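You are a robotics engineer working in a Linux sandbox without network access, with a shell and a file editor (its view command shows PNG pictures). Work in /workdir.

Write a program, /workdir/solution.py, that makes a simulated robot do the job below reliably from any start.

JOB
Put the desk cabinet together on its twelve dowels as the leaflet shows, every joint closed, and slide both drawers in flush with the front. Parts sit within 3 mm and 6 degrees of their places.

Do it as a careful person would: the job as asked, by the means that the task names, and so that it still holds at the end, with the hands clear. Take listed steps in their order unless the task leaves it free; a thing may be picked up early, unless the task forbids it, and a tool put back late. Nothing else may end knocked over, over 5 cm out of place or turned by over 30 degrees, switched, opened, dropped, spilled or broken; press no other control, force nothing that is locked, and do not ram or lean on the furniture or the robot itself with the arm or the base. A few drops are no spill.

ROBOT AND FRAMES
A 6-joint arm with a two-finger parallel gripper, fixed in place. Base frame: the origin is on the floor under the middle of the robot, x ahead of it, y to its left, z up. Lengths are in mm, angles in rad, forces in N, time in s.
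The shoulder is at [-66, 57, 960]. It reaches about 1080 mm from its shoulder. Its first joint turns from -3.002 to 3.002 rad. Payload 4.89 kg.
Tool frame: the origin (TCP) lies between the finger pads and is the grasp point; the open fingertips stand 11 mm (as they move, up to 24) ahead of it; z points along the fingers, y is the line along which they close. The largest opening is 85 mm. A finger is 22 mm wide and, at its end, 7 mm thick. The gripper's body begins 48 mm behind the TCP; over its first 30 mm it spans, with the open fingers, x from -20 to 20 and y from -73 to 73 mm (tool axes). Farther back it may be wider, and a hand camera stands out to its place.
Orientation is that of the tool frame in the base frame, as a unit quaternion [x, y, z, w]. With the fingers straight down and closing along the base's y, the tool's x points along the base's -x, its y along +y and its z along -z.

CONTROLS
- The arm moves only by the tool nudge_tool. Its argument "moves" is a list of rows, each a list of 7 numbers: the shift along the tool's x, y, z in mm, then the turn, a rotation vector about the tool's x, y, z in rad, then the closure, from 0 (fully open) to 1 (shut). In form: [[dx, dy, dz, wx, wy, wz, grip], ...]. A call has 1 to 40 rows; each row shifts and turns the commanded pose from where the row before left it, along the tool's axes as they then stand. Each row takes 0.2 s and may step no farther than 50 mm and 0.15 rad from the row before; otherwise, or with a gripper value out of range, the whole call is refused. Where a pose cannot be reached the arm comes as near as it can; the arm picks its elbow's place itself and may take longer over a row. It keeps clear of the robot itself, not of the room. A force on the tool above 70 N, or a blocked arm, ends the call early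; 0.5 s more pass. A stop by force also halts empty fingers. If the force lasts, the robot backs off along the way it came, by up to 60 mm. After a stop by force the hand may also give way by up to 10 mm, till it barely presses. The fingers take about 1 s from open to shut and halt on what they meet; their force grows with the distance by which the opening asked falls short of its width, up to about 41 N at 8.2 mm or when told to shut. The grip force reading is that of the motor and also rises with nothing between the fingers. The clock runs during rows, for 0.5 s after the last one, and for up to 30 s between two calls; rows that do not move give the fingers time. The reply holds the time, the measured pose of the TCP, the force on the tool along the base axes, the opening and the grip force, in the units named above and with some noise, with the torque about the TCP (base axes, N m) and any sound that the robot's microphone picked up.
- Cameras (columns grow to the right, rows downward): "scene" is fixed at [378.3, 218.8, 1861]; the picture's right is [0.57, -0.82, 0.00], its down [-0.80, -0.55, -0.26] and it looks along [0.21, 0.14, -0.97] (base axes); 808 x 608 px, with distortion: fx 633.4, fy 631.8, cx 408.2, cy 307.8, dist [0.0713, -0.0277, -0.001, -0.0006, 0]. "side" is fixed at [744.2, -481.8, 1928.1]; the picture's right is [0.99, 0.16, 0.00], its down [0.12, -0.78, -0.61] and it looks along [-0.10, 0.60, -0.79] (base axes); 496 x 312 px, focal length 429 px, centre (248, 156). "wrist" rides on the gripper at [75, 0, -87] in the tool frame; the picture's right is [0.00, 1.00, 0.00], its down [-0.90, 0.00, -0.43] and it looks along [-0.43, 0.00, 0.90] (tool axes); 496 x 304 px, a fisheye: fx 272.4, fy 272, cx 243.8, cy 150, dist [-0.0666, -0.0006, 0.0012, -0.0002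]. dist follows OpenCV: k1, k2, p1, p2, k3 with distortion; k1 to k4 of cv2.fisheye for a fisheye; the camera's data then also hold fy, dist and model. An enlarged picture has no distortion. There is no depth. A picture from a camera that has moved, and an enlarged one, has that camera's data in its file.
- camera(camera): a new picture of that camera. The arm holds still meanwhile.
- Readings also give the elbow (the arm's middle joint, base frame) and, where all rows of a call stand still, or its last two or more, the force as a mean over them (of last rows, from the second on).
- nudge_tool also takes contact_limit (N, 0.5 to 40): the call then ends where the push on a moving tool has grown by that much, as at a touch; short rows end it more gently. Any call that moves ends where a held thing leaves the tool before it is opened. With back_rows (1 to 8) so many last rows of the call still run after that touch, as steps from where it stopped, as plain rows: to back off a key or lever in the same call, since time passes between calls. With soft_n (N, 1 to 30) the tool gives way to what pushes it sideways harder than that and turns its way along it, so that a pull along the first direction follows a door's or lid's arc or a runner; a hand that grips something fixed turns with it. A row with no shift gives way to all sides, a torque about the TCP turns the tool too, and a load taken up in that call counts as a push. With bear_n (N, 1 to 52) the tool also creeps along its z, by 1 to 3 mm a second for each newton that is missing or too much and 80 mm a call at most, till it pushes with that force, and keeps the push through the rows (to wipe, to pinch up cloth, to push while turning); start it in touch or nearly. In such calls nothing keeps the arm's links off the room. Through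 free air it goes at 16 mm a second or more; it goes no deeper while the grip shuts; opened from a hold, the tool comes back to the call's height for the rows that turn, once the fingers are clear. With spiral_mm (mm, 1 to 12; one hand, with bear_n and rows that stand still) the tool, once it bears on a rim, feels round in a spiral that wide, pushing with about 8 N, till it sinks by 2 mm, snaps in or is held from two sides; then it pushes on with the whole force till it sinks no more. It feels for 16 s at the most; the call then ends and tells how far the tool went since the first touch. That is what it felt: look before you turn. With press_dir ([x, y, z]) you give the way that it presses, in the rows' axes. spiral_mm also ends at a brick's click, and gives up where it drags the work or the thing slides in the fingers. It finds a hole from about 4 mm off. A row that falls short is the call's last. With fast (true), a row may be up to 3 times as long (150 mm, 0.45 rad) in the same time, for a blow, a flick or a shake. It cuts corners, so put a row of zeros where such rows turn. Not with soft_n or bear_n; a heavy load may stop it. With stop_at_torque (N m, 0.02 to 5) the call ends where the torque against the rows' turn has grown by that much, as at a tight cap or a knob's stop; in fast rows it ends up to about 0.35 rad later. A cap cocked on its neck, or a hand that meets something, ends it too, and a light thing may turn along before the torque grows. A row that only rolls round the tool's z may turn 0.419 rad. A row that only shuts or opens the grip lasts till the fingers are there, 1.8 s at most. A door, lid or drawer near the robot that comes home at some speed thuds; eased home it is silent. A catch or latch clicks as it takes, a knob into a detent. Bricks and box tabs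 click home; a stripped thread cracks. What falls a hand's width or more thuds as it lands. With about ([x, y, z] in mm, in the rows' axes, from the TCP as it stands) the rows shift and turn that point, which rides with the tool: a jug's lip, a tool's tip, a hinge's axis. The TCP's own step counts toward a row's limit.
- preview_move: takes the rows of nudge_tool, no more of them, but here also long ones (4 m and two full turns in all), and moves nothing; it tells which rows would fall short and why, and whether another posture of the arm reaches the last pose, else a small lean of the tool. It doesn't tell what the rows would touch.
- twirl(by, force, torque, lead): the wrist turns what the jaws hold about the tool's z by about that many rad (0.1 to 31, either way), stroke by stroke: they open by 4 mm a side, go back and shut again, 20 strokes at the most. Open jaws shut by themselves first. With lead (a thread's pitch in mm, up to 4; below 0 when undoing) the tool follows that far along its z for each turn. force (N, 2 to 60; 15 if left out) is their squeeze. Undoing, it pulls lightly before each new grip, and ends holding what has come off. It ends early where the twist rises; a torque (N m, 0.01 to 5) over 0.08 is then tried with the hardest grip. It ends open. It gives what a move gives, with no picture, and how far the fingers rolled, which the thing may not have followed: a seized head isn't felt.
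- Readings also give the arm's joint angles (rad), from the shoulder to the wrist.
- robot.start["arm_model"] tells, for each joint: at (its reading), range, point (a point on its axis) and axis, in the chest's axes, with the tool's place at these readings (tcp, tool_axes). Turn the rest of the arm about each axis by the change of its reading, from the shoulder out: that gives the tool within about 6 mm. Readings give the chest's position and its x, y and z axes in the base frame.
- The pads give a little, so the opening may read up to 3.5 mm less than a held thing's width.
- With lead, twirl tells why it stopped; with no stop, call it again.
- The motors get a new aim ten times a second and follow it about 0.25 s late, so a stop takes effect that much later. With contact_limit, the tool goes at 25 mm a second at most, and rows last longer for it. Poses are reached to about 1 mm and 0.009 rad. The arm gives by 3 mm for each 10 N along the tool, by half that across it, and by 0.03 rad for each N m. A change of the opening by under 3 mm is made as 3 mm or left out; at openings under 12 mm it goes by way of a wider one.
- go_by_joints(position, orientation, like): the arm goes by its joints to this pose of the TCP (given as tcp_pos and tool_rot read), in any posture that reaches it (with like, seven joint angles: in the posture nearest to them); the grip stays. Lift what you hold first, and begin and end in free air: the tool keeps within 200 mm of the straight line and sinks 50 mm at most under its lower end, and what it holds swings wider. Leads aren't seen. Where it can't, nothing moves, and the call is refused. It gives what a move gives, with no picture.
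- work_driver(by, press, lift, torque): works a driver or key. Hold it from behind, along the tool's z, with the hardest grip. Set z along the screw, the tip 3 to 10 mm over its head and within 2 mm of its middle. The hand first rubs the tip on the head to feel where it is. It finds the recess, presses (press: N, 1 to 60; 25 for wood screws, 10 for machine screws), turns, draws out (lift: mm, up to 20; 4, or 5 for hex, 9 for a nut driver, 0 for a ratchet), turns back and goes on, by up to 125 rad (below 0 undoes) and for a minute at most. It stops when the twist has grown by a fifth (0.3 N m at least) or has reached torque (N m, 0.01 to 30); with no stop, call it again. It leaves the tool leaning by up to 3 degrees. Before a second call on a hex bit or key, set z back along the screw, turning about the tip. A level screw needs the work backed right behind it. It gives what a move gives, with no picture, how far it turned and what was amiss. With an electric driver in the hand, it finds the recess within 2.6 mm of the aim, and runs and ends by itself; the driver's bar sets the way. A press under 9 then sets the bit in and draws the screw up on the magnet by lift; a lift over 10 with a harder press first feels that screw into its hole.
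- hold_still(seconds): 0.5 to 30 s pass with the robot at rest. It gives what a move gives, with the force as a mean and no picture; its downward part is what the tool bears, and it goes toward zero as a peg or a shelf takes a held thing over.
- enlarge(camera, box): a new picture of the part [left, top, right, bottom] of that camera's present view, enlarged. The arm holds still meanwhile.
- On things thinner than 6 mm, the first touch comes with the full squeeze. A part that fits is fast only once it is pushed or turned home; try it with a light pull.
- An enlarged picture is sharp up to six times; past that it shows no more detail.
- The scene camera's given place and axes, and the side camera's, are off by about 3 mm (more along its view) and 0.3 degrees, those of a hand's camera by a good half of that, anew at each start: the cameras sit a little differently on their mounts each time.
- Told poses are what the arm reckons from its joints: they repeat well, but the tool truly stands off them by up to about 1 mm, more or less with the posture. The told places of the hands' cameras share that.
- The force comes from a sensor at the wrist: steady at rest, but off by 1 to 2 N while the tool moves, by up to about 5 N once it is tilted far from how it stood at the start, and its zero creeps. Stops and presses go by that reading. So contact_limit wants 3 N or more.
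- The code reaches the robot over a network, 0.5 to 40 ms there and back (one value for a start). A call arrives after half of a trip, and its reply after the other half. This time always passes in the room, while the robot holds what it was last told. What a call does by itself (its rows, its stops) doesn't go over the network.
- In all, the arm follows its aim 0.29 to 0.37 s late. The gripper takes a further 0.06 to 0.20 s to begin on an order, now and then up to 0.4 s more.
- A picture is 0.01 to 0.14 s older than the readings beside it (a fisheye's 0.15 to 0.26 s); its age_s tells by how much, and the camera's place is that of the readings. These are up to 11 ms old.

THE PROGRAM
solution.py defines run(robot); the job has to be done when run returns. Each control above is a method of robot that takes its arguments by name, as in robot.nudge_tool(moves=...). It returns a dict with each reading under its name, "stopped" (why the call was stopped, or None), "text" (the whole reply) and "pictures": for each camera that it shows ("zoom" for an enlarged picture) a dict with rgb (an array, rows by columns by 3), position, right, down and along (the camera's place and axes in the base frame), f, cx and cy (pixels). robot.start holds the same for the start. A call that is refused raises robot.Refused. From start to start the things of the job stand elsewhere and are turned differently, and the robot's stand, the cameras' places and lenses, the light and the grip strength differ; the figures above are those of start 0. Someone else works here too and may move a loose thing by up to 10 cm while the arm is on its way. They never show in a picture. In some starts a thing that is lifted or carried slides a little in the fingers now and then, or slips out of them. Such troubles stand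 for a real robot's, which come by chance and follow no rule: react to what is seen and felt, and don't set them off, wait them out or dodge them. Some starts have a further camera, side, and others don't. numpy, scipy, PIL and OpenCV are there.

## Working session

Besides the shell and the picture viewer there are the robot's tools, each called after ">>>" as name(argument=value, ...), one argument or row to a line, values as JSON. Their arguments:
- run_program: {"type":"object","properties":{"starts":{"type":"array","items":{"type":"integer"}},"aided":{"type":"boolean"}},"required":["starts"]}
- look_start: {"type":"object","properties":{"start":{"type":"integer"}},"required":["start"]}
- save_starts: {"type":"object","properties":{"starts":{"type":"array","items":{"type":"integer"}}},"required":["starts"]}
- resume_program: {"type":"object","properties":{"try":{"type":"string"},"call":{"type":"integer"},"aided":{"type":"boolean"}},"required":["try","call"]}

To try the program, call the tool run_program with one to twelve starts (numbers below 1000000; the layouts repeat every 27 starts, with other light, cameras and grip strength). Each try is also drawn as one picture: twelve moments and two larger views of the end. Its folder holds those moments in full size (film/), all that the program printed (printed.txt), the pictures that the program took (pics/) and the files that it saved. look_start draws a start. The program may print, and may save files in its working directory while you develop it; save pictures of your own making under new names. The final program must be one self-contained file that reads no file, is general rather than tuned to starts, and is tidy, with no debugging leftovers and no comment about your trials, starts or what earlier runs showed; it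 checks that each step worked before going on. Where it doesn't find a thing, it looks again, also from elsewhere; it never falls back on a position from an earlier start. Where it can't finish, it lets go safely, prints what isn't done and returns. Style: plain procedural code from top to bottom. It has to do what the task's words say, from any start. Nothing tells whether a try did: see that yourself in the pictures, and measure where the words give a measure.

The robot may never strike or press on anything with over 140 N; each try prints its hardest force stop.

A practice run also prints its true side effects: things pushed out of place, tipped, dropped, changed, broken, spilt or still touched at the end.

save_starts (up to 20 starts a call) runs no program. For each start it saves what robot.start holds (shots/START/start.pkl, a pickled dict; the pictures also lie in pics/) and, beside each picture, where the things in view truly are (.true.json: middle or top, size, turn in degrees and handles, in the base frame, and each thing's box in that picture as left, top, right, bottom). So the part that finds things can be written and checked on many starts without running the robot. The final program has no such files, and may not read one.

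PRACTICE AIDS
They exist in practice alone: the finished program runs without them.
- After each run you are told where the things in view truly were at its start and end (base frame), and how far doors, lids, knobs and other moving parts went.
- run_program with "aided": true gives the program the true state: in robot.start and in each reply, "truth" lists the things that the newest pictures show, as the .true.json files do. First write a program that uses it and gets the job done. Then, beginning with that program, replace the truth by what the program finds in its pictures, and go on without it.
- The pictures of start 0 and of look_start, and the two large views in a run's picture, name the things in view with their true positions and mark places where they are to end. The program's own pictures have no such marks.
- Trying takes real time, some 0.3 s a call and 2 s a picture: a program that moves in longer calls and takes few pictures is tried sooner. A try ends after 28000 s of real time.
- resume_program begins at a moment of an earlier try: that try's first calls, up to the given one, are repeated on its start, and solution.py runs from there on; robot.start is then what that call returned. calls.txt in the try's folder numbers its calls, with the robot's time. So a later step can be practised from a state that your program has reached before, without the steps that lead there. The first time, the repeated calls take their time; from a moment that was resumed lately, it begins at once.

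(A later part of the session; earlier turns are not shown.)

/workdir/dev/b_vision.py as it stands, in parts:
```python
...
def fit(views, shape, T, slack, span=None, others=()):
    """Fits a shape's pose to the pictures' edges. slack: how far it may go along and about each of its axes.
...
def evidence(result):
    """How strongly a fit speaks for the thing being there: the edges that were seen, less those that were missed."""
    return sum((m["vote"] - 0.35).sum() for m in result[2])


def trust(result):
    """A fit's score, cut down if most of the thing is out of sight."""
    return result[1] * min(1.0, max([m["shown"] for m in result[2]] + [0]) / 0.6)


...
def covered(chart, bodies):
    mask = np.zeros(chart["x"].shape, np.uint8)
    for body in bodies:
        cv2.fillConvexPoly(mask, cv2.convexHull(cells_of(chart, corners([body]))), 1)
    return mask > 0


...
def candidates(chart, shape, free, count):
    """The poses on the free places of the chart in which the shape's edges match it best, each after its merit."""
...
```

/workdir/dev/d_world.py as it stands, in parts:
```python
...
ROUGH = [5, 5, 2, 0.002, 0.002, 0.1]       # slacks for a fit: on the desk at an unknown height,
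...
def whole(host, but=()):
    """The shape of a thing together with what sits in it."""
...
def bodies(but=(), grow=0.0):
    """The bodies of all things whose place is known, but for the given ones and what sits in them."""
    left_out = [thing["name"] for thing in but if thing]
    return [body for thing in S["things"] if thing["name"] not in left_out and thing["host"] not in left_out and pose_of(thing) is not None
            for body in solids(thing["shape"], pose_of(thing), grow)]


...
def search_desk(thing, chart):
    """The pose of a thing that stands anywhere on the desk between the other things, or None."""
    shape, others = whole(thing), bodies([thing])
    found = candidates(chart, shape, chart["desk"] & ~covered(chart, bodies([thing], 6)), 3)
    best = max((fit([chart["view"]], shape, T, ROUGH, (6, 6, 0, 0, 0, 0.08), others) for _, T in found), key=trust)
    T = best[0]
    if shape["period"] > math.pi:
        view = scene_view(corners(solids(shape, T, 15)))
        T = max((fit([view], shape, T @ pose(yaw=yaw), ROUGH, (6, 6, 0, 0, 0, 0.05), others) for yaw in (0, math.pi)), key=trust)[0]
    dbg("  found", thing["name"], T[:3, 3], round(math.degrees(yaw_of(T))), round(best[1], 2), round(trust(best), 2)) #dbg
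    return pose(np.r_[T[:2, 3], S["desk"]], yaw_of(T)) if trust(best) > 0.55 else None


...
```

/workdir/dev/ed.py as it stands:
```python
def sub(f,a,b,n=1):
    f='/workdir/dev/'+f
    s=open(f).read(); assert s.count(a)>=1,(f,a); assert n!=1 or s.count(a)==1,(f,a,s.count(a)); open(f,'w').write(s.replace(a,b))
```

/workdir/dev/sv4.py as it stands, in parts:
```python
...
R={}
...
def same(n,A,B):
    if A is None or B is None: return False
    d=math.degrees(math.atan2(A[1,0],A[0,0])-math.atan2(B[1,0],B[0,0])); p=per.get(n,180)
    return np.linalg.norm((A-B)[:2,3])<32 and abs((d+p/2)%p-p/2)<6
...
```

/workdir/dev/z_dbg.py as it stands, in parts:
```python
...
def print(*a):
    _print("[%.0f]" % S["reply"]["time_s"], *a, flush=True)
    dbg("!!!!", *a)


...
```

```bash
cd /workdir; cat dev/sv3.py dev/sv4.py dev/sv2.py dev/offjit.py dev/build.py; ls -la /tmp/sv3_* ; grep -n "def trust" -A14 dev/b_vision.py; grep -n "def evidence" -A8 dev/b_vision.py; grep -n "def candidates" -A45 dev/b_vision.py
```

```text
"""sv3.py PART(0/1) : finder on all saved starts -> /tmp/sv3_PART.pkl"""
import pickle, sys, time, os
exec(compile(open('/workdir/solution.py').read(),'/workdir/solution.py','exec'))
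def dbg(*a): pass
def scene_view(p=None): return S["overview"]
_fit=fit
def fit(*a):
    r=_fit(*a); FITS.append((r[0],trust(r),evidence(r))); return r
R_={}
for s in sorted(map(int,os.listdir('/workdir/shots')))[int(sys.argv[1])::2]:
    st=pickle.load(open('/workdir/shots/%d/start.pkl'%s,'rb'))
    class R: start=st
    _begin(R); S["chart"]=desk_map(S["overview"],740.)
    R_[s]=[]
    for t in lost():
        FITS=[]; t["T"]=search_desk(t,S["chart"]); R_[s].append((t["name"].split()[0],t["T"],FITS))
pickle.dump(R_,open('/tmp/sv3_%s.pkl'%sys.argv[1],'wb'))
import pickle,numpy as np,math
R={}
for k in (0,1): R.update(pickle.load(open('/tmp/sv3_%d.pkl'%k,'rb')))
per=dict(leaflet=360,base=180,drawer=180)
def same(n,A,B):
    if A is None or B is None: return False
    d=math.degrees(math.atan2(A[1,0],A[0,0])-math.atan2(B[1,0],B[0,0])); p=per.get(n,180)
    return np.linalg.norm((A-B)[:2,3])<32 and abs((d+p/2)%p-p/2)<6
stat={}
for s in sorted(R):
    mates=[m for m in R if m%27==s%27 and m!=s]
    good=lambda n,T: sum(any(n==n2 and same(n,T,T2) for n2,T2,_ in R[m]) for m in mates)>=len(mates)/2
    for n,T,F in R[s]:
        if not good(n,T): print(s,s%27,n,None if T is None else T[:2,3].round(),[(good(n,f[0]),round(f[1],2),round(f[2])) for f in F])
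        for f in F[:3]: stat.setdefault((n,good(n,f[0])),[]).append(f[1:])
for k in sorted(stat): a=np.array(stat[k]); print(k,len(a),np.percentile(a[:,0],[0,5,50,95,100]).round(2),np.percentile(a[:,1],[0,5,50,95,100]).round())
print(len(R))
import pickle, sys, time
exec(compile(open('/workdir/solution.py').read(),'/workdir/solution.py','exec'))
L=pickle.load(open('/workdir/dev/layouts.pkl','rb'))
def dbg(*a): pass
def scene_view(p=None): return S["overview"]
short={"leaflet":"leaf","top":"top","base":"base","drawer":"drawer","dowel":"holder","rack":"rack","upright":"up"}
for s in map(int,sys.argv[1:]):
    st=pickle.load(open('/workdir/shots/%d/start.pkl'%s,'rb'))
    class R: start=st
    _begin(R); S["chart"]=desk_map(S["overview"],740.)
    L[s]=[]
    for t in lost():
        t["T"]=search_desk(t,S["chart"]); L[s].append((short[t["name"].split()[0]],t["T"]))
pickle.dump(L,open('/workdir/dev/layouts.pkl','wb'))
for s in sorted(L):
    F=L[s][0][1]
    _print(s,"leaf r%.0f b%.0f y%.0f |"%(distance(F[:3,3]),math.degrees(bearing(F[:3,3])),math.degrees(yaw_of(F)))," ".join("%s r%.0f(%.0f,%.0f,%.0f)"%(n[:2],distance(T[:3,3]),*at(inv(F),T[:3,3])[:2],math.degrees(yaw_of(inv(F)@T))) for n,T in L[s][1:]))
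"""offjit.py SEED: the known layouts, shifted outwards and jittered"""
import sys
seed=int(sys.argv[1]); sys.argv=["x","lib"]
exec(open('/workdir/dev/offrand.py').read())
for s in sorted(L):
    rng=np.random.default_rng(100*seed+s); setup(s); out=[]; t0=time.time()
    by=rng.uniform(2,9)*outward(named("leaflet")["T"][:3,3])
    for t in S["things"]:
        if not t["host"]: t["T"]=pose(by+np.r_[rng.normal(0,1.5,2),0])@t["T"]@pose(yaw=rng.normal(0,0.01))
    ok=retried(all_steps(1-2*(seed%2)))
    _print(s,"ok" if ok else "FAIL","%.0fs"%(time.time()-t0)," ".join(o for o in out if not re.match(r"(d\d+|u\d|p\d|top|drawer \d)\(0 r",o)),flush=True)
import sys
a=sys.argv[1:]
final='final' in a
files=['a_head.py','b_vision.py','c_motion.py','d_world.py','e_task.py','f_run.py']
s=''.join(open('/workdir/dev/'+f).read() for f in files)
if final: s=''.join(l for l in s.splitlines(True) if not l.rstrip().endswith('#dbg'))
else: s+=''.join(open('/workdir/dev/'+f).read() for f in ['z_dbg.py']+[f for f in a if f.endswith('.py')])
compile(s,'s','exec');open('/workdir/solution.py','w').write(s)
-rw-r--r-- 1 agent agent 722035 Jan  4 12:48 /tmp/sv3_0.pkl
-rw-r--r-- 1 agent agent 712658 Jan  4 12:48 /tmp/sv3_1.pkl
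279:def trust(result):
280-    """A fit's score, cut down if most of the thing is out of sight."""
281-    return result[1] * min(1.0, max([m["shown"] for m in result[2]] + [0]) / 0.6)
282-
283-
284-# ---------------------------------------------------------------- searching a picture of the desk
285-# A chart is a grid of places on the desk, into which a picture is redrawn as if seen from above.
286-
287-def chart_of(view, height, low, high, cell, eye=(0.3, 0.2, 3000.0)):
288-    x, y = np.meshgrid(np.arange(low[0], high[0], cell), np.arange(low[1], high[1], cell))
289-    return dict(view=view, x=x, y=y, height=height, cell=cell, eye=np.array(eye), layers={})
290-
291-
292-def from_above(chart, z):
293-    """The picture redrawn for things at this height over the desk, and where it has something to tell."""
274:def evidence(result):
275-    """How strongly a fit speaks for the thing being there: the edges that were seen, less those that were missed."""
276-    return sum((m["vote"] - 0.35).sum() for m in result[2])
277-
278-
279-def trust(result):
280-    """A fit's score, cut down if most of the thing is out of sight."""
281-    return result[1] * min(1.0, max([m["shown"] for m in result[2]] + [0]) / 0.6)
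282-
360:def candidates(chart, shape, free, count):
361-    """The poses on the free places of the chart in which the shape's edges match it best, each after its merit."""
362-    cell, body = chart["cell"], solids(shape, np.eye(4), -0.02)
363-    best, best_yaw = np.full(free.shape, -1e3, np.float32), np.zeros(free.shape, np.float32)
364-    for yaw in np.arange(0, shape["period"], np.clip(2.8 * cell / np.abs(corners(body)[:, :2]).max(), 0.04, 0.15)):
365-        eye = at(pose(yaw=-yaw), chart["eye"])
366-        P, D = outline(shape, eye)
367-        D = D[:, :2] - D[:, 2:] * eye[:2] / eye[2]
368-        seen = np.flatnonzero((np.linalg.norm(D, axis=1) > 0.3) & ~hidden(eye, P, body))
369-        some = seen[np.linspace(0, len(seen) - 1, min(110, len(seen))).astype(int)]
370-        cells = np.round(at(pose(yaw=yaw), P[some])[:, 1::-1] / cell).astype(int)
371-        directions = np.round((np.arctan2(D[some, 1], D[some, 0]) + yaw) * 12 / math.pi).astype(int) % 12
372-        total = np.zeros(free.shape, np.uint16)
373-        for by, level, direction in zip(cells, np.round(P[some, 2] / (2.8 * cell)), directions):
374-            here, there = overlap(free.shape, by)
375-            total[here] += edge_layer(chart, level * 2.8 * cell, direction)[there]
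376-        merit = (total * np.float32(1 / 254 / len(some)) - 0.2) * len(seen)
377-        best_yaw[merit > best] = yaw
378-        best = np.maximum(best, merit)
379-    best[~free] = -1e3
380-    found = []
381-    for _ in range(count):
382-        j, i = np.unravel_index(np.argmax(best), best.shape)
383-        found.append((float(best[j, i]), pose((chart["x"][j, i], chart["y"][j, i], chart["height"]), best_yaw[j, i])))
384-        best[max(0, j - 8):j + 9, max(0, i - 8):i + 9] = -1e3
385-    return found
```

```bash
cd /workdir; cat dev/f_run.py
```

```text
# ---------------------------------------------------------------- dowels, uprights, back panels and top

def part_for(place, shape):
    """The part that is meant for this place; at first, the nearest one of its kind that is left."""
    if place not in S["places"]:
        left = [thing for thing in S["things"] if thing["shape"] is shape and thing["name"] not in S["places"].values()]
        S["places"][place] = min(left, key=lambda thing: distance(known(thing)[:3, 3]) if pose_of(thing) is not None else 1e4)["name"]
    return named(S["places"][place])


def uprights_beside(bay):
    return [upright_at(x) for x in UPRIGHT_X if abs(x - bay) < 60]


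def between_uprights(bay, y):
    """The middle between the two uprights of a bay, at this depth."""
    return np.mean([T[0, 3] + T[0, 0] / T[1, 0] * (y - T[1, 3]) for T in (upright["seat"] for upright in uprights_beside(bay))])


def insert(thing, way_in, turns, depth, force, beside=(), aside=0):
    """Takes the thing and puts it into the cabinet, unless it is there."""
    base = named("base")
    if thing["host"] != "base":
        path = [known(base) @ seat for seat in way_in()]
        take(thing, [path[-1] @ turn for turn in turns], path[0] @ inv(path[-1]))
        if not put_in(base, way_in, turns, depth, force, beside, aside):
            raise Trouble("the %s did not go in" % thing["name"])


def drive_home(thing, seat, points, force, edge=None):
    """Presses on these points of a thing that is in the cabinet until it is down on its seat."""
    base = named("base")
    for _ in range(3):
        above = max(0.0, thing["seat"][2, 3] - seat[2, 3])
        lacks = [push_home(at(known(base) @ seat, point), above, force, edge) for point in points]
        if min(lacks) < -3:
            raise lose(thing, "is not in its place", known(base) @ seat)
        thing["seat"][2, 3] = seat[2, 3] + (max(lacks) - 0.5 if max(lacks) > 1.2 else 0)
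        if max(lacks) <= 1.2:
            return
        force = min(1.25 * force, 62)
    if max(lacks) > 2.2:
        raise lose(thing, "stands %.1f mm proud" % max(lacks), known(thing))


def fit_dowel(x, y, upper):
    dowel = part_for(("dowel", x, y, upper), DOWEL)

    def seat(depth):
        if upper:
            mouth = min(at(upright_at(x)["seat"], [(end, 0, UPRIGHT_HEIGHT) for end in HOLE_Y]), key=lambda p: abs(p[1] - y))
            return pose(mouth - [0, 0, depth])
        return shift(x, y, BASE_TOP - depth)

    base, turns = named("base"), [pose(yaw=k * math.pi / 6) for k in range(12)]
    dowel["hole"] = known(base) @ seat(9)
    if not dowel["host"] and dowel["T"] is not None:    # one that has slipped into its hole by itself stays there
        off = inv(base["T"] @ seat(0)) @ dowel["T"]
        dbg("  dowel from its hole", off[:3, 3], tilt_of(off)) #dbg
        if np.linalg.norm(at(off, (0, 0, 16))[:2]) < 3 and off[2, 3] < -4 and tilt_of(off) < 0.15:
            dowel.update(host="base", seat=seat(-off[2, 3]))
    insert(dowel, lambda: straight_down(seat(9), 9), turns, 9, 16, [upright_at(x)] if upper else [])
    dowel["stands on"] = upright_at(x)["name"] if upper else None
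    drive_home(dowel, seat(UPRIGHT_HOLE_DEPTH if upper else BASE_HOLE_DEPTH), [(0, 0, DOWEL_LENGTH)], 48)


def fit_upright(x):
    upright, depth = part_for(("upright", x), UPRIGHT), DOWEL_LENGTH - BASE_HOLE_DEPTH
    insert(upright, lambda: straight_down(upright_seat(x), depth), HALF_TURNS, depth, 18)
    drive_home(upright, upright_seat(x), [(0, 0, UPRIGHT_HEIGHT)], 30)


def fit_panel(bay):
    """The panel just fits between the uprights, so it goes down between them askew, is set straight, and then goes to its groove."""
    panel = part_for(("panel", bay), PANEL)
    racked = guests(named("rack"))
    if racked and not panel["host"] and gap(points_on(PANEL, known(panel), 20), solids(BASE, known(named("base")), 70)) > 0:
        panel = racked[0]    # one that has fallen needs the rack to be stood up in, so it comes last
        S["places"]["panel", bay] = panel["name"]

    def place(y, z, yaw=0.0):
        x = between_uprights(bay, y)
        return pose((np.clip(x, bay - 0.4, bay + 0.4) if y == GROOVE_Y else x, y, BASE_TOP + z), yaw)

    def way_in():
        return [place(35, UPRIGHT_HEIGHT + 16, 0.5), place(35, 5, 0.5), place(35, 5), place(GROOVE_Y, 5), place(GROOVE_Y, -GROOVE_DEPTH)]

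    insert(panel, way_in, HALF_TURNS, GROOVE_DEPTH, 12, uprights_beside(bay))
    drive_home(panel, way_in()[-1], [(0, 0, PANEL_HEIGHT)], 20, edge=yaw_of(known(named("base"))))


def fit_top():
    top, depth = named("top"), DOWEL_LENGTH - UPRIGHT_HOLE_DEPTH

    def seat():
        middle = np.mean([upright_at(x)["seat"][:2, 3] for x in UPRIGHT_X], 0)
        return pose(np.r_[middle, BASE_TOP + UPRIGHT_HEIGHT])

    insert(top, lambda: straight_down(seat(), depth), HALF_TURNS, depth, 25, aside=165)
    drive_home(top, seat(), [(x, 0, TOP_THICKNESS) for x in (-98, 98)], 40)


# ---------------------------------------------------------------- the drawers

def tell_drawers():
    """Tells the drawers apart by the colour of one's front, against its plain wooden rim."""
    drawers = sorted((thing for thing in S["things"] if thing["shape"] is DRAWER), key=lambda thing: distance(known(thing)[:3, 3]))
    drawers = drawers[::-1] if S["troubles"] % 2 else drawers
    drawer = drawers[0]
    yaw = yaw_of(drawer["T"]) + QUARTER
    outer = math.cos(yaw - bearing(drawer["T"][:3, 3])) > 0
    view_of(at(drawer["T"], (0, -50, 40)), yaw if outer else yaw + math.pi, 250)
    view = look(drawer)

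    def warmth(points):
        points = at(drawer["T"], points)
        points = points[~hidden(view["T"][:3, 3], points, bodies() + view["hand"])]
        if len(points) < 4:
            raise Trouble("the drawer's front is hidden")
        uv = project(view, points).astype(np.float32)
        colour = np.median(cv2.remap(view["img"], uv[None, :, 0], uv[None, :, 1], cv2.INTER_LINEAR)[0], 0)
        return colour[0] - colour[2]

    across = np.arange(-32, 33, 8)
    front = warmth([(x, y, z) for x in across for y in (DRAWER_FRONT - 0.3, -45.3) for z in (44, 50)])
    front -= warmth([(x, -51.5, 58) for x in across])
    dbg("front colour", front) #dbg
    if abs(front) < 0.15:
        raise Trouble("the drawer's colour is not clear")
    for thing, bay in zip(drawers, BAY_X if front > 0 else BAY_X[::-1]):
        thing["name"] = "yellow drawer" if bay < 0 else "teal drawer"
        S["places"]["drawer", bay] = thing["name"]


def look_at_front(bay):
    """Looks at the cabinet from the front and corrects how its base, uprights and top stand. Gives the picture."""
    base = named("base")
    view_of(at(known(base), (bay, FRONT_Y - 10, 50)), yaw_of(base["T"]) + QUARTER, 220)
    view = look(base)
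    look_at_parts(base, [named("top")] + [upright_at(x) for x in UPRIGHT_X], view, None)
    return view


def start_drawer(drawer, bay):
    """Carries the drawer into its bay far enough to stay there by itself.

    The uprights have play and may leave the bay too narrow, so one back corner goes in first and pushes its upright aside."""
    base = named("base")

    def place(depth, lift=4, aside=0, side=0):
        askew = about((44.2 * side, DRAWER_BACK, 0), (0, 0, 0.1 * side))
        return known(base) @ shift(bay + aside * side, FRONT_Y + depth - DRAWER_BACK, BASE_TOP + lift) @ askew

    def reached():
        return at(inv(known(base)) @ pose_of(drawer), (0, DRAWER_BACK, 0))[1] - FRONT_Y

    for other in [thing for thing in S["things"] if thing["shape"] is DRAWER and not thing["host"] and thing is not drawer]:
        if not held() and gap(points_on(drawer_lane([bay]), known(base), 12), solids(DRAWER, known(other))) < 16:
            survey()
            move_thing(other)
            if gap(points_on(drawer_lane([bay]), known(base), 12), solids(DRAWER, known(other))) < 8:
                raise Trouble("the %s is in the way" % other["name"])
    if not held():
        look_at_front(bay)
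    take(drawer, [place(75, 1)], place(-14) @ inv(place(75, 1)))
    travel(tool_for(place(-14)))
    for side in np.sign(bay) * np.array([-1, 1, -1]):
        look_in_hand()
        move([tool_for(place(-6, 4, -3, side))], 10)
        try:
            if not touch(tool_for(place(4.4, 4, -3, side)), 3.5, 1.5):
                touch(tool_for(place(4.4, 4, 3, side)), 3.5, 1)
                dbg("  corner", (inv(place(4.4, 4, 0, side)) @ pose_of(drawer))[:3, 3], S["force"]) #dbg
                touch(pose(13 * pose_of(drawer)[:3, 1]) @ S["aim"], 4.5, 1.5)
            dbg("  drawer depth", round(reached(), 1), S["force"]) #dbg
            if reached() > 9.5:
                touch(tool_for(place(20)), 9, 2)
                touch(tool_for(place(75, 1.5)), 7, 4)
            dbg("  drawer depth", round(reached(), 1), S["force"]) #dbg
            if reached() > 70 and touch(raised(S["aim"], -9), 3, 1.5):
                dbg("  rests at", (inv(place(75, 0)) @ pose_of(drawer))[:3, 3]) #dbg
                return let_go(base, inv(base["T"]) @ place(reached(), 0))
        finally:
            if drawer is held():
                touch(pose(-(reached() + 14) * pose_of(drawer)[:3, 1]) @ S["aim"], 25, 5)
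        move([tool_for(place(-14))], 8, rest=3)
    raise Trouble("the %s did not go into its bay" % drawer["name"])


def push_drawer(drawer, by):
    """Pushes the drawer in by its knob, with the side of the shut fingers."""
    T = known(named("base"))
    inward = T[:3, 1]
    tip = at(pose_of(drawer), (0, KNOB_END - 11, 24 + fingertip(0)))
    tools = [pointing_down(tip, yaw_of(T) + turn) for turn in (QUARTER, -QUARTER)]
    tool = min(tools, key=lambda T: abs(posture(T)[5] - posture(S["aim"])[5]) + 10 * (not reachable(T, 4)))
    travel(pose(-6 * inward) @ tool, 0)
    touch(pose(by * inward) @ tool, 12 + 6 * S["troubles"], 3 if by > 6 else 1)
    drawer["seat"] = shift(y=(S["tool"][:3, 3] - tip) @ inward) @ drawer["seat"]
    move([pose(-10 * inward) @ S["aim"]], 10)


def pull_drawer(drawer, by):
    """Pulls the drawer out by its knob."""
    base = named("base")
    grip = plan(drawer, [known(drawer)], np.eye(4), grips_of(KNOB))
    if not grip or not pick(drawer, grip, 0):
        raise Trouble("the %s could not be taken by its knob" % drawer["name"])
    try:
        touch(pose(-by * base["T"][:3, 1]) @ S["aim"], 15, 1)
    finally:
        let_go(base, inv(base["T"]) @ pose_of(drawer))


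def make_flush(bay, within):
    """Moves the drawer until its front is flush with the cabinet's. Gives the number of moves that it took."""
    drawer = named(S["places"]["drawer", bay])
    lost_motion = 0.2
    for moves in range(8):
        S["grip"] = SHUT
        view = look_at_front(bay)
        drawer["seat"] = pose(np.r_[drawer["seat"][:2, 3], BASE_TOP], yaw_of(drawer["seat"]))    # it lies level on the base
        if not any(look_in_seat(drawer, view, [1, 3, 0, 0, 0, 0.01], (1, span, 0, 0, 0, 0)) for span in (10, 45)):
            raise lose(drawer, "is not seen in its bay")
        proud = FRONT_Y - at(drawer["seat"], (0, DRAWER_FRONT, 0))[1]
        dbg("  proud", round(proud, 2)) #dbg
        if abs(proud) < within + 0.1 * moves:
            return moves
        if proud > 7:
            push_drawer(drawer, proud - 4)
        elif proud > 0:
            push_drawer(drawer, proud + lost_motion)
            lost_motion += 0.6
        else:
            pull_drawer(drawer, -proud)
    raise Trouble("the %s does not stay flush" % drawer["name"])


def fit_drawer(bay):
    if ("drawer", bay) not in S["places"]:
        tell_drawers()
    drawer = named(S["places"]["drawer", bay])
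    if drawer["host"] != "base":
        start_drawer(drawer, bay)
    make_flush(bay, 0.8)


def check_drawers():
    """One drawer may move while the other is pushed, so both are looked at until neither needs a move."""
    if all(sum(make_flush(bay, 1.4) for bay in BAY_X) for _ in range(4)):
        raise Trouble("the drawers do not stay flush")


# ---------------------------------------------------------------- the whole job

def return_rack():
    """Puts the rack back, if it had to be moved."""
    rack = named("rack")
    if "home" in rack and (rack is held() or np.linalg.norm((known(rack) - rack["home"])[:2, 3]) > 20):
        take(rack, [rack["home"]], LIFT)
        set_down(rack["home"])


def find_all():
    survey()
    calibrate()


def hole_under(thing):
    """For a held dowel that is still over the hole it came from, or already over the one it is meant for: its pose there. Else None."""
    holes = [thing["hole"], thing["T"]] if "hole" in thing else []
    return next((T for T in holes if np.linalg.norm((T - pose_of(thing))[:2, 3]) < 60), None)


def recover():
    """Gets the hand into free air after trouble and looks where everything is."""
    note(S["robot"].hold_still(seconds=1.5))
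    S.update(aim=S["tool"], adrift=True)
    if held() and (S["grip"] != SHUT or S["opening"] < held()["grip"]["width"] / 2):
        lose(held(), "fell", hole_under(held()))
    if not held() and S["grip"] == SHUT and S["opening"] > 2:    # something is caught in the fingers: it is set down right here
        touch(raised(S["aim"], min(0.0, S["desk"] + 30 - S["aim"][2, 3])), 3.5)
        set_grip(min(FULL_OPENING, S["opening"] + 17), 1)
    if held():
        touch(raised(S["aim"], 25), 15, 5)
        look_in_hand()
    else:
        touch(S["aim"] @ shift(z=-35), 15, 5)
    survey()
    if held() and S["troubles"] % 2 == 0:
        move_thing(held())


def give_up():
    """Sets down what the hand holds and gets it clear of the desk."""
    for _ in range(3):
        try:
            recover()
            if held() and not move_thing(held()):
                spot = free_spots(held(), np.eye(4))[0][:3, 3]
                travel(pointing_down(spot + [0, 0, 180], bearing(spot)))
                touch(raised(S["aim"], -160), 3.5)
                let_go(None, pose_of(held()))
            return park()
        except (Trouble, S["robot"].Refused, ValueError, IndexError) as trouble:
            print("letting go: %s" % trouble)


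def begin(robot):
    S.clear()
    S.update(robot=robot, things=[], places={}, grips={}, troubles=0, desk=DESK_HEIGHT, mount=np.eye(4), scene_error=np.eye(4),
             grip=FULL_OPENING, adrift=True, begun=0.0)
    note(robot.start)
    learn_arm(robot.start)
    pictures = robot.start["pictures"]
    S.update(aim=S["tool"], lens=pictures["wrist"], eye=inv(S["tool"]) @ as_view(pictures["wrist"])["T"], overview=as_view(pictures["scene"]))
    for name, shape in [("leaflet", LEAFLET), ("top", TOP), ("base", BASE), ("drawer 1", DRAWER), ("drawer 2", DRAWER), ("dowel block", HOLDER),
                        ("rack", RACK), ("upright 1", UPRIGHT), ("upright 2", UPRIGHT), ("upright 3", UPRIGHT)]:
        add_thing(name, shape)
    for k, p in enumerate(HOLDER_SEATS):
        add_thing("dowel %d" % (k + 1), DOWEL, "dowel block", pose(p))
    for k, p in enumerate(RACK_SEATS):
        add_thing("back panel %d" % (k + 1), PANEL, "rack", pose(p))


def run(robot):
    begin(robot)
    steps = [("find the parts", find_all, ())]
    steps += [("lower dowel", fit_dowel, (x, y, False)) for x in UPRIGHT_X for y in HOLE_Y]
    steps += [("middle upright", fit_upright, (0,)), ("bring the cabinet within reach", settle_cabinet, (False,))]
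    steps += [("outer upright", fit_upright, (x,)) for x in UPRIGHT_X[::2]]
    steps += [("make room for the drawers", settle_cabinet, (True,))]
    steps += [("back panel", fit_panel, (x,)) for x in BAY_X]
    steps += [("upper dowel", fit_dowel, (x, y, True)) for x in UPRIGHT_X for y in HOLE_Y]
    steps += [("top", fit_top, ())] + [("drawer", fit_drawer, (x,)) for x in BAY_X]
    steps += [("put the rack back", return_rack, ()), ("check the drawers", check_drawers, ()), ("clear the hand", park, ())]
    first = dbg_resume(robot) #dbg
    for k, (name, task, where) in enumerate(steps):
        if k < first: continue #dbg
        dbg_step(k, name, where) #dbg
        S["begun"] = S["reply"]["time_s"]
        for attempt in itertools.takewhile(lambda _: not overdue(), range(7)):
            S["troubles"] = attempt
            try:
                if attempt:
                    recover()
                task(*where)
                break
            except (Trouble, robot.Refused, ValueError, IndexError) as trouble:
                print("%s: %s" % (name, trouble))
                dbg_error(trouble) #dbg
        else:
            give_up()
            print("Not done: " + ", ".join(name for name, _, _ in steps[k:]))
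            return
    print("The cabinet is together and both drawers are in.")
```

```bash
cd /workdir/dev; python3 sv4.py; cat > sv5.py <<'E'
exec(open('sv4.py').read().split('stat={}')[0])
rules=dict(trust=lambda f:f[1],ev=lambda f:f[2],prod=lambda f:max(f[1],0)*f[2],prod2=lambda f:max(f[1],0)**2*f[2])
bad={k:[] for k in rules}
for s in sorted(R):
    mates=[m for m in R if m%27==s%27 and m!=s]
    good=lambda n,T: sum(any(n==n2 and same(n,T,T2) for n2,T2,_ in R[m]) for m in mates)>=len(mates)/2
    for n,T,F in R[s]:
        if not any(good(n,f[0]) for f in F[:3]): continue
        for k,r in rules.items():
            if not good(n,max(F[:3],key=r)[0]): bad[k].append((s,n))
            if len(F)>3 and n=='leaflet' and any(good(n,f[0]) for f in F[3:]) and not good(n,max(F[3:],key=r)[0]): bad[k].append((s,n,'flip'))
for k in bad: print(k,bad[k])
print([(s,n,[(round(f[1],2),round(f[2])) for f in F[3:]]) for s in sorted(R) for n,T,F in R[s] if len(F)>3 and (F[3][1]>F[4][1])!=(F[3][2]>F[4][2])])
E
python3 sv5.py
```

```text
5 5 leaflet [735. 543.] [(True, 0.99, 57), (False, 0.0, 0), (False, 0.99, 3), (False, 0.99, 3), (False, 0.3, -5)]
5 5 top None [(True, np.float64(0.34), 69), (True, np.float64(0.26), 16), (False, np.float64(0.25), 1)]
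5 5 base None [(False, np.float64(0.27), 22), (False, 0.46, 56), (False, 0.51, 72), (False, 0.5, 69), (False, 0.5, 71)]
5 5 dowel None [(False, 0.43, 68), (False, 0.37, 8), (False, 0.4, 41)]
25 25 base None [(True, 0.52, 85), (False, 0.46, 52), (False, 0.46, 53), (True, 0.52, 84), (True, 0.41, 32)]
41 14 leaflet [945. 698.] [(True, 0.99, 61), (False, 1.0, 21), (False, 0.0, 0), (False, 1.0, 21), (False, 0.49, 12)]
43 16 upright None [(False, 0.35, -1), (False, 0.38, 8), (False, 0.39, 9)]
68 14 leaflet [751. 440.] [(True, 0.99, 64), (False, 0.0, 0), (False, 1.0, 20), (False, 1.0, 20), (False, 0.36, 1)]
68 14 base [895. 763.] [(False, 0.58, 105), (False, 0.49, 66), (False, 0.51, 79), (False, 0.59, 111), (False, 0.57, 102)]
68 14 drawer None [(False, 0.36, 3), (False, 0.48, 53), (False, 0.5, 68), (False, 0.5, 69), (False, 0.46, 45)]
68 14 upright None [(False, 0.44, 21), (False, np.float64(0.13), -2), (False, 0.34, -2)]
70 16 leaflet [1164.  -34.] [(True, 0.97, 59), (False, 0.98, 18), (False, 0.67, 28), (False, 0.99, 18), (False, 0.76, 37)]
1080 0 leaflet [574. 536.] [(True, 0.98, 58), (False, 0.99, 20), (False, 0.66, 26), (False, 0.99, 20), (False, 0.29, -6)]
1080 0 base None [(False, 0.4, 19), (False, 0.29, -24), (False, 0.33, -8), (False, 0.4, 22), (False, 0.42, 28)]
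1080 0 upright None [(False, 0.5, 29), (False, np.float64(0.38), 6), (True, 0.43, 19)]
1086 6 leaflet [1163.  -34.] [(False, 0.87, 17), (True, 0.86, 49), (False, 0.81, 34), (False, 0.87, 17), (False, 0.87, 36)]
1086 6 rack None [(False, 0.36, 7), (False, 0.4, 18), (False, 0.43, 38)]
1091 11 upright None [(False, 0.35, -1), (False, 0.32, -8), (False, 0.33, -4)]
1118 11 base None [(False, 0.0, 0), (True, 0.5, 72), (False, 0.0, 0), (True, 0.5, 71), (True, 0.52, 84)]
1165 4 upright None [(False, 0.0, 0), (False, 0.49, 34), (False, 0.0, 0)]
1172 11 leaflet [1163.  -97.] [(True, 0.98, 61), (False, 1.0, 3), (False, 0.63, 25), (False, 1.0, 3), (False, 0.81, 39)]
1172 11 drawer [939. 633.] [(False, 0.44, 34), (False, 0.53, 79), (False, 0.56, 93), (False, 0.58, 102), (False, 0.48, 52)]
('base', False) 301 [0.   0.   0.51 0.58 0.68] [-24.   0.  74. 105. 156.]
('base', True) 182 [0.35 0.51 0.9  0.95 0.97] [ -1.  74. 254. 288. 296.]
('dowel', False) 318 [0.37 0.53 0.62 0.69 0.75] [  8. 103. 223. 301. 346.]
('dowel', True) 165 [0.55 0.76 0.85 0.9  0.92] [134. 239. 399. 494. 507.]
('drawer', False) 242 [0.   0.08 0.47 0.58 0.66] [-27.  -1.  46.  96. 135.]
('drawer', True) 724 [0.36 0.45 0.88 0.95 0.98] [  2.  39. 209. 245. 278.]
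('leaflet', False) 320 [0.   0.   0.64 0.89 1.  ] [-4.  0. 18. 39. 46.]
('leaflet', True) 163 [0.66 0.96 0.99 0.99 1.  ] [29. 54. 61. 64. 68.]
('rack', False) 267 [0.   0.32 0.44 0.55 0.72] [-27.  -8.  38.  83. 198.]
('rack', True) 216 [0.39 0.55 0.85 0.93 0.95] [ 18.  80. 223. 285. 295.]
('top', False) 107 [0.25 0.5  0.57 0.63 0.68] [  1.  79. 121. 152. 167.]
('top', True) 376 [0.26 0.54 0.67 0.93 0.97] [ 16. 103. 163. 306. 329.]
('upright', False) 437 [0.   0.   0.45 0.56 0.78] [-18.  -1.  22.  47. 106.]
('upright', True) 1012 [0.38 0.6  0.87 0.93 0.96] [  5.  49. 108. 138. 147.]
161
trust [(5, 'leaflet'), (41, 'leaflet'), (68, 'leaflet'), (70, 'leaflet'), (1080, 'leaflet'), (1080, 'upright'), (1086, 'leaflet'), (1172, 'leaflet')]
ev [(79, 'rack'), (1080, 'upright')]
prod [(79, 'rack'), (1080, 'upright')]
prod2 [(1080, 'upright')]
[(70, 'leaflet', [(0.99, 18), (0.76, 37)]), (1086, 'leaflet', [(0.87, 17), (0.87, 36)]), (1086, 'drawer', [(np.float64(0.68), 82), (np.float64(0.68), 110)]), (1172, 'leaflet', [(1.0, 3), (0.81, 39)])]
```

```bash
cd /workdir/dev; python3 - <<'E'
from ed import sub
sub('d_world.py','''    shape, others = whole(thing), bodies([thing])
    found = candidates(chart, shape, chart["desk"] & ~covered(chart, bodies([thing], 6)), 3)
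    best = max((fit([chart["view"]], shape, T, ROUGH, (6, 6, 0, 0, 0, 0.08), others) for _, T in found), key=trust)
''','''    shape, others = whole(thing), bodies([thing])

    def weight(result):
        return max(trust(result), 0) ** 2 * evidence(result)

    found = candidates(chart, shape, chart["desk"] & ~covered(chart, bodies([thing], 6)), 3)
    best = max((fit([chart["view"]], shape, T, ROUGH, (6, 6, 0, 0, 0, 0.08), others) for _, T in found), key=weight)
''')
sub('d_world.py','''others) for yaw in (0, math.pi)), key=trust)[0]''','''others) for yaw in (0, math.pi)), key=weight)[0]''')
E
cd ..; python3 dev/build.py; cat dev/t_at.py; cat dev/z_dbg.py | head -135; cat dev/res.py
```

```text
# practice harness: lets parts fall at chosen places (cabinet frame), to exercise the recovery
import sys as _sys
_rows_along = rows_along
AT = dict(step=0, done=set())
_dbg_step = dbg_step


def dbg_step(k, name, where):
    _dbg_step(k, name, where)
    AT["step"] = k


def _target():
    base, block = named("base")["T"], named("dowel block")["T"]
    a, b = points_on(BASE, base, 10), points_on(HOLDER, block, 10)
    d = np.linalg.norm(a[:, None] - b[None], axis=2)
    i, j = np.unravel_index(d.argmin(), d.shape)
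    between = a[i] + unit(b[j] - a[i]) * min(14, d.min() / 2)
    return {7: at(base, (20, -10, 0)), 13: at(base, (-30, -95, 0)), 14: between, 15: at(base, (-88, 20, 0)), 16: at(base, (54, 40, 0)),
            17: at(base, (130, 0, 0)), 18: at(base, (18, 0, 0)), 19: at(base, (40, 78, 0))}.get(AT["step"])


def rows_along(poses, stride):
    rows = _rows_along(poses, stride)
    thing = held()
    if not thing or _sys._getframe(2).f_code.co_name != "travel" or _sys._getframe(3).f_code.co_name != "put_in" or len(rows) < 4:
        return rows
    if AT["step"] in AT["done"] or _target() is None:
        return rows
    AT["done"].add(AT["step"])
    high = max(r[1][2, 3] for r in rows)
    goal = pose((_target() - middle_of(thing["shape"], rows[-1][1] @ thing["seat"])) * [1, 1, 0]) @ rows[-1][1]
    goal = tool_at(within_reach(posture(raised(goal, high - goal[2, 3]) @ step([0, 0, 0, 0.25, 0, 0]))))
    rows = _rows_along(sum(route(S["aim"], goal, high, 1000), []), stride)
    rows += [([0.0] * 6 + [1.0], rows[-1][1])] * 3
    wide = max(0.0, round(1 - (thing["grip"]["width"] + 12) / FULL_OPENING, 3))
    rows += [([0.0] * 6 + [wide], rows[-1][1])] * 4 + [([0.0] * 6 + [1.0], rows[-1][1])] * 8
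    print("TEST drop", thing["name"], "at", rows[-1][1][:3, 3])
    return rows


# ---- debugging
import pickle, time, os
np.set_printoptions(precision=1, suppress=True, linewidth=170)
DBG = dict(n=0, t0=time.time(), calls=0, log=open("log.txt", "w") if os.path.basename(os.getcwd()) not in ("workdir", "dev") else None)
SHAPES = dict(BASE=BASE, UPRIGHT=UPRIGHT, PANEL=PANEL, TOP=TOP, DRAWER=DRAWER, DOWEL=DOWEL, HOLDER=HOLDER, RACK=RACK, LEAFLET=LEAFLET)
_print = print


def print(*a):
    _print("[%.0f]" % S["reply"]["time_s"], *a, flush=True)
    dbg("!!!!", *a)


def dbg(*a):
    _print("[%.0f]" % S["reply"]["time_s"], *a, flush=True, file=DBG["log"])


def dbg_move(reply, options):
    extra = [l for l in reply["text"].split("\n") if l.split(":")[0] not in ("time_s", "tcp_pos", "tool_rot", "contact_force", "moment", "gripper_width",
             "grasp_force", "joint angles", "elbow", "chest position", "chest axes", "mean force") and not l.startswith("joints allow") and "changed by as much" not in l]
    if extra:
        dbg("     mv", options, "p", S["tool"][:3, 3], "F", S["force"], "M", reply["moment"], "w", S["opening"], " / ".join(extra)[:230])


def dbg_fit(name, view, items, others=()):
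    im = cv2.resize(view["rgb"], None, fx=1.5, fy=1.5, interpolation=cv2.INTER_CUBIC)
    for shape, T in items:
        p = edge_profiles(view, shape, T, others, 2)
        if p:
            w, v = nearest_edge(p, offsets(p, T), 1.2)
            for q, x in zip(p["uv"], v):
                cv2.circle(im, tuple(int(a) for a in np.round(((q + 0.5) * 1.5 - 0.5) * 8)), 9, (0, 255, 0) if x > 0.4 else (255, 0, 0), -1, cv2.LINE_AA, 3)
    DBG["n"] += 1
    cv2.putText(im, "%d %s t=%.0f" % (DBG["n"], name, S["reply"]["time_s"]), (5, 22), 0, 0.7, (255, 255, 0), 2)
    cv2.imwrite("f%04d_%03d_%s.jpg" % (S["reply"]["time_s"], DBG["n"], name.replace(" ", "_")), im[..., ::-1], [cv2.IMWRITE_JPEG_QUALITY, 80])


def dbg_step(k, name, where):
    dbg("=== step", k, name, where, "real %.0f cpu %.0f" % (time.time() - DBG["t0"], time.process_time()))
    state = {key: v for key, v in S.items() if key not in ("robot", "reply", "grips")}
    state["things"] = [dict(t, shape=next(n for n, s in SHAPES.items() if s is t["shape"])) for t in S["things"]]
    small = lambda v: dict(v, img=v["img"][..., :1].astype(np.uint8), rgb=None)
    state["overview"] = small(S["overview"]); state["lens"] = dict(S["lens"], rgb=S["lens"]["rgb"][..., :1] * 0)
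    if "chart" in S: state["chart"] = dict(x=S["chart"]["x"].astype(np.float32), y=S["chart"]["y"].astype(np.float32), desk=S["chart"]["desk"], cell=S["chart"]["cell"])
    import gzip
    pickle.dump((k, state), gzip.open("state%02d_%.1f.pkl" % (k, S["reply"]["time_s"]), "wb", 1))


def load_state(path):
    import gzip
    k, state = pickle.load(gzip.open(path, "rb"))
    S.update(state, grips={})
    for t in S["things"]:
        t["shape"] = SHAPES[t["shape"]]
    return k


_begin = begin


def begin(robot):
    if robot.start["time_s"] < 1:
        return _begin(robot)
    S["robot"] = robot
    note(robot.start)


def dbg_resume(robot):
    if robot.start["time_s"] < 1:
        return 0
    k = load_state(open("/workdir/dev/resume.txt").read().strip())
    note(robot.start)
    S["adrift"] = True
    return k


def _record(function):
    def wrapped(*a):
        import sys
        view = function(*a)
        caller = sys._getframe(1)
        thing = caller.f_locals.get("thing")
        state = {key: S[key] for key in ("tool", "opening", "mount", "desk", "scene_error", "eye", "places", "aim") if key in S}
        state["things"] = [dict(t, shape=next(n for n, s in SHAPES.items() if s is t["shape"])) for t in S["things"]]
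        small = dict(view, img=None, rgb=cv2.imencode(".png", view["rgb"])[1])
        with open("cases.pkl", "ab") as f:
            pickle.dump(dict(t=S["reply"]["time_s"], caller=caller.f_code.co_name, name=thing["name"] if isinstance(thing, dict) else None, state=state, view=small), f)
        return view
    return wrapped


wrist_view, scene_view = _record(wrist_view), _record(scene_view)


def dbg_error(trouble):
    if not isinstance(trouble, Trouble):
        import traceback
        dbg(traceback.format_exc())


def dbg_final():
    robot, base = S["robot"], named("base")
    if "truth" not in robot.start or base["T"] is None:
        return
    seen = {}
    for p in [(-54, -60, 60), (54, -60, 60), (-54, 55, 60), (54, 55, 60), (-108, 0, 60), (108, 0, 60), (0, 0, 60)]:
        u, v = project(S["overview"], at(base["T"], p))
        for t in robot.enlarge(camera="scene", box=[int(u - 12), int(v - 9), int(u + 12), int(v + 9)]).get("truth", []):
            seen[t["name"], tuple(t["centre"])] = t
    b = [t for t in seen.values() if t["name"] == "cabinet base"]
    T = pose(np.r_[b[0]["centre"][:2], 740], yaw_of(base["T"])) if b else base["T"]
    lines = {}
    for key in sorted(seen):
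        t = seen[key]
        lines.setdefault(t["name"], []).append("(%.0f %.0f %.0f y%.0f t%s)" % (*at(inv(T), t["centre"]), math.degrees(wrap(math.radians(t["yaw"]) - yaw_of(T), math.pi)), t.get("tilt")))
    for name in lines:
        if "dowel" in name:
            print("TRUE", name, len(lines[name]), sorted(set(l.split()[2] for l in lines[name])))
        else:
            print("TRUE", name, " ".join(lines[name]))


_run = run


def run(robot):
    _run(robot)
    dbg_final()
import sys,glob,re
run=glob.glob('/workdir/runs/%03d_*'%int(sys.argv[1]))
run=[r for r in run if len(sys.argv)<4 or r.endswith('start'+sys.argv[3])][0]
f=sorted(glob.glob(run+'/state%02d_*.pkl'%int(sys.argv[2])))[-1]
t=float(re.search(r'_([\d.]+)\.pkl',f).group(1))
calls=[l.split() for l in open(run+'/calls.txt') if l[0].isdigit()]
c=[c for c in calls if abs(float(c[1])-t)<0.051][-1]
open('/workdir/dev/resume.txt','w').write(f)
print(run.split('/')[-1],'call',c)
```

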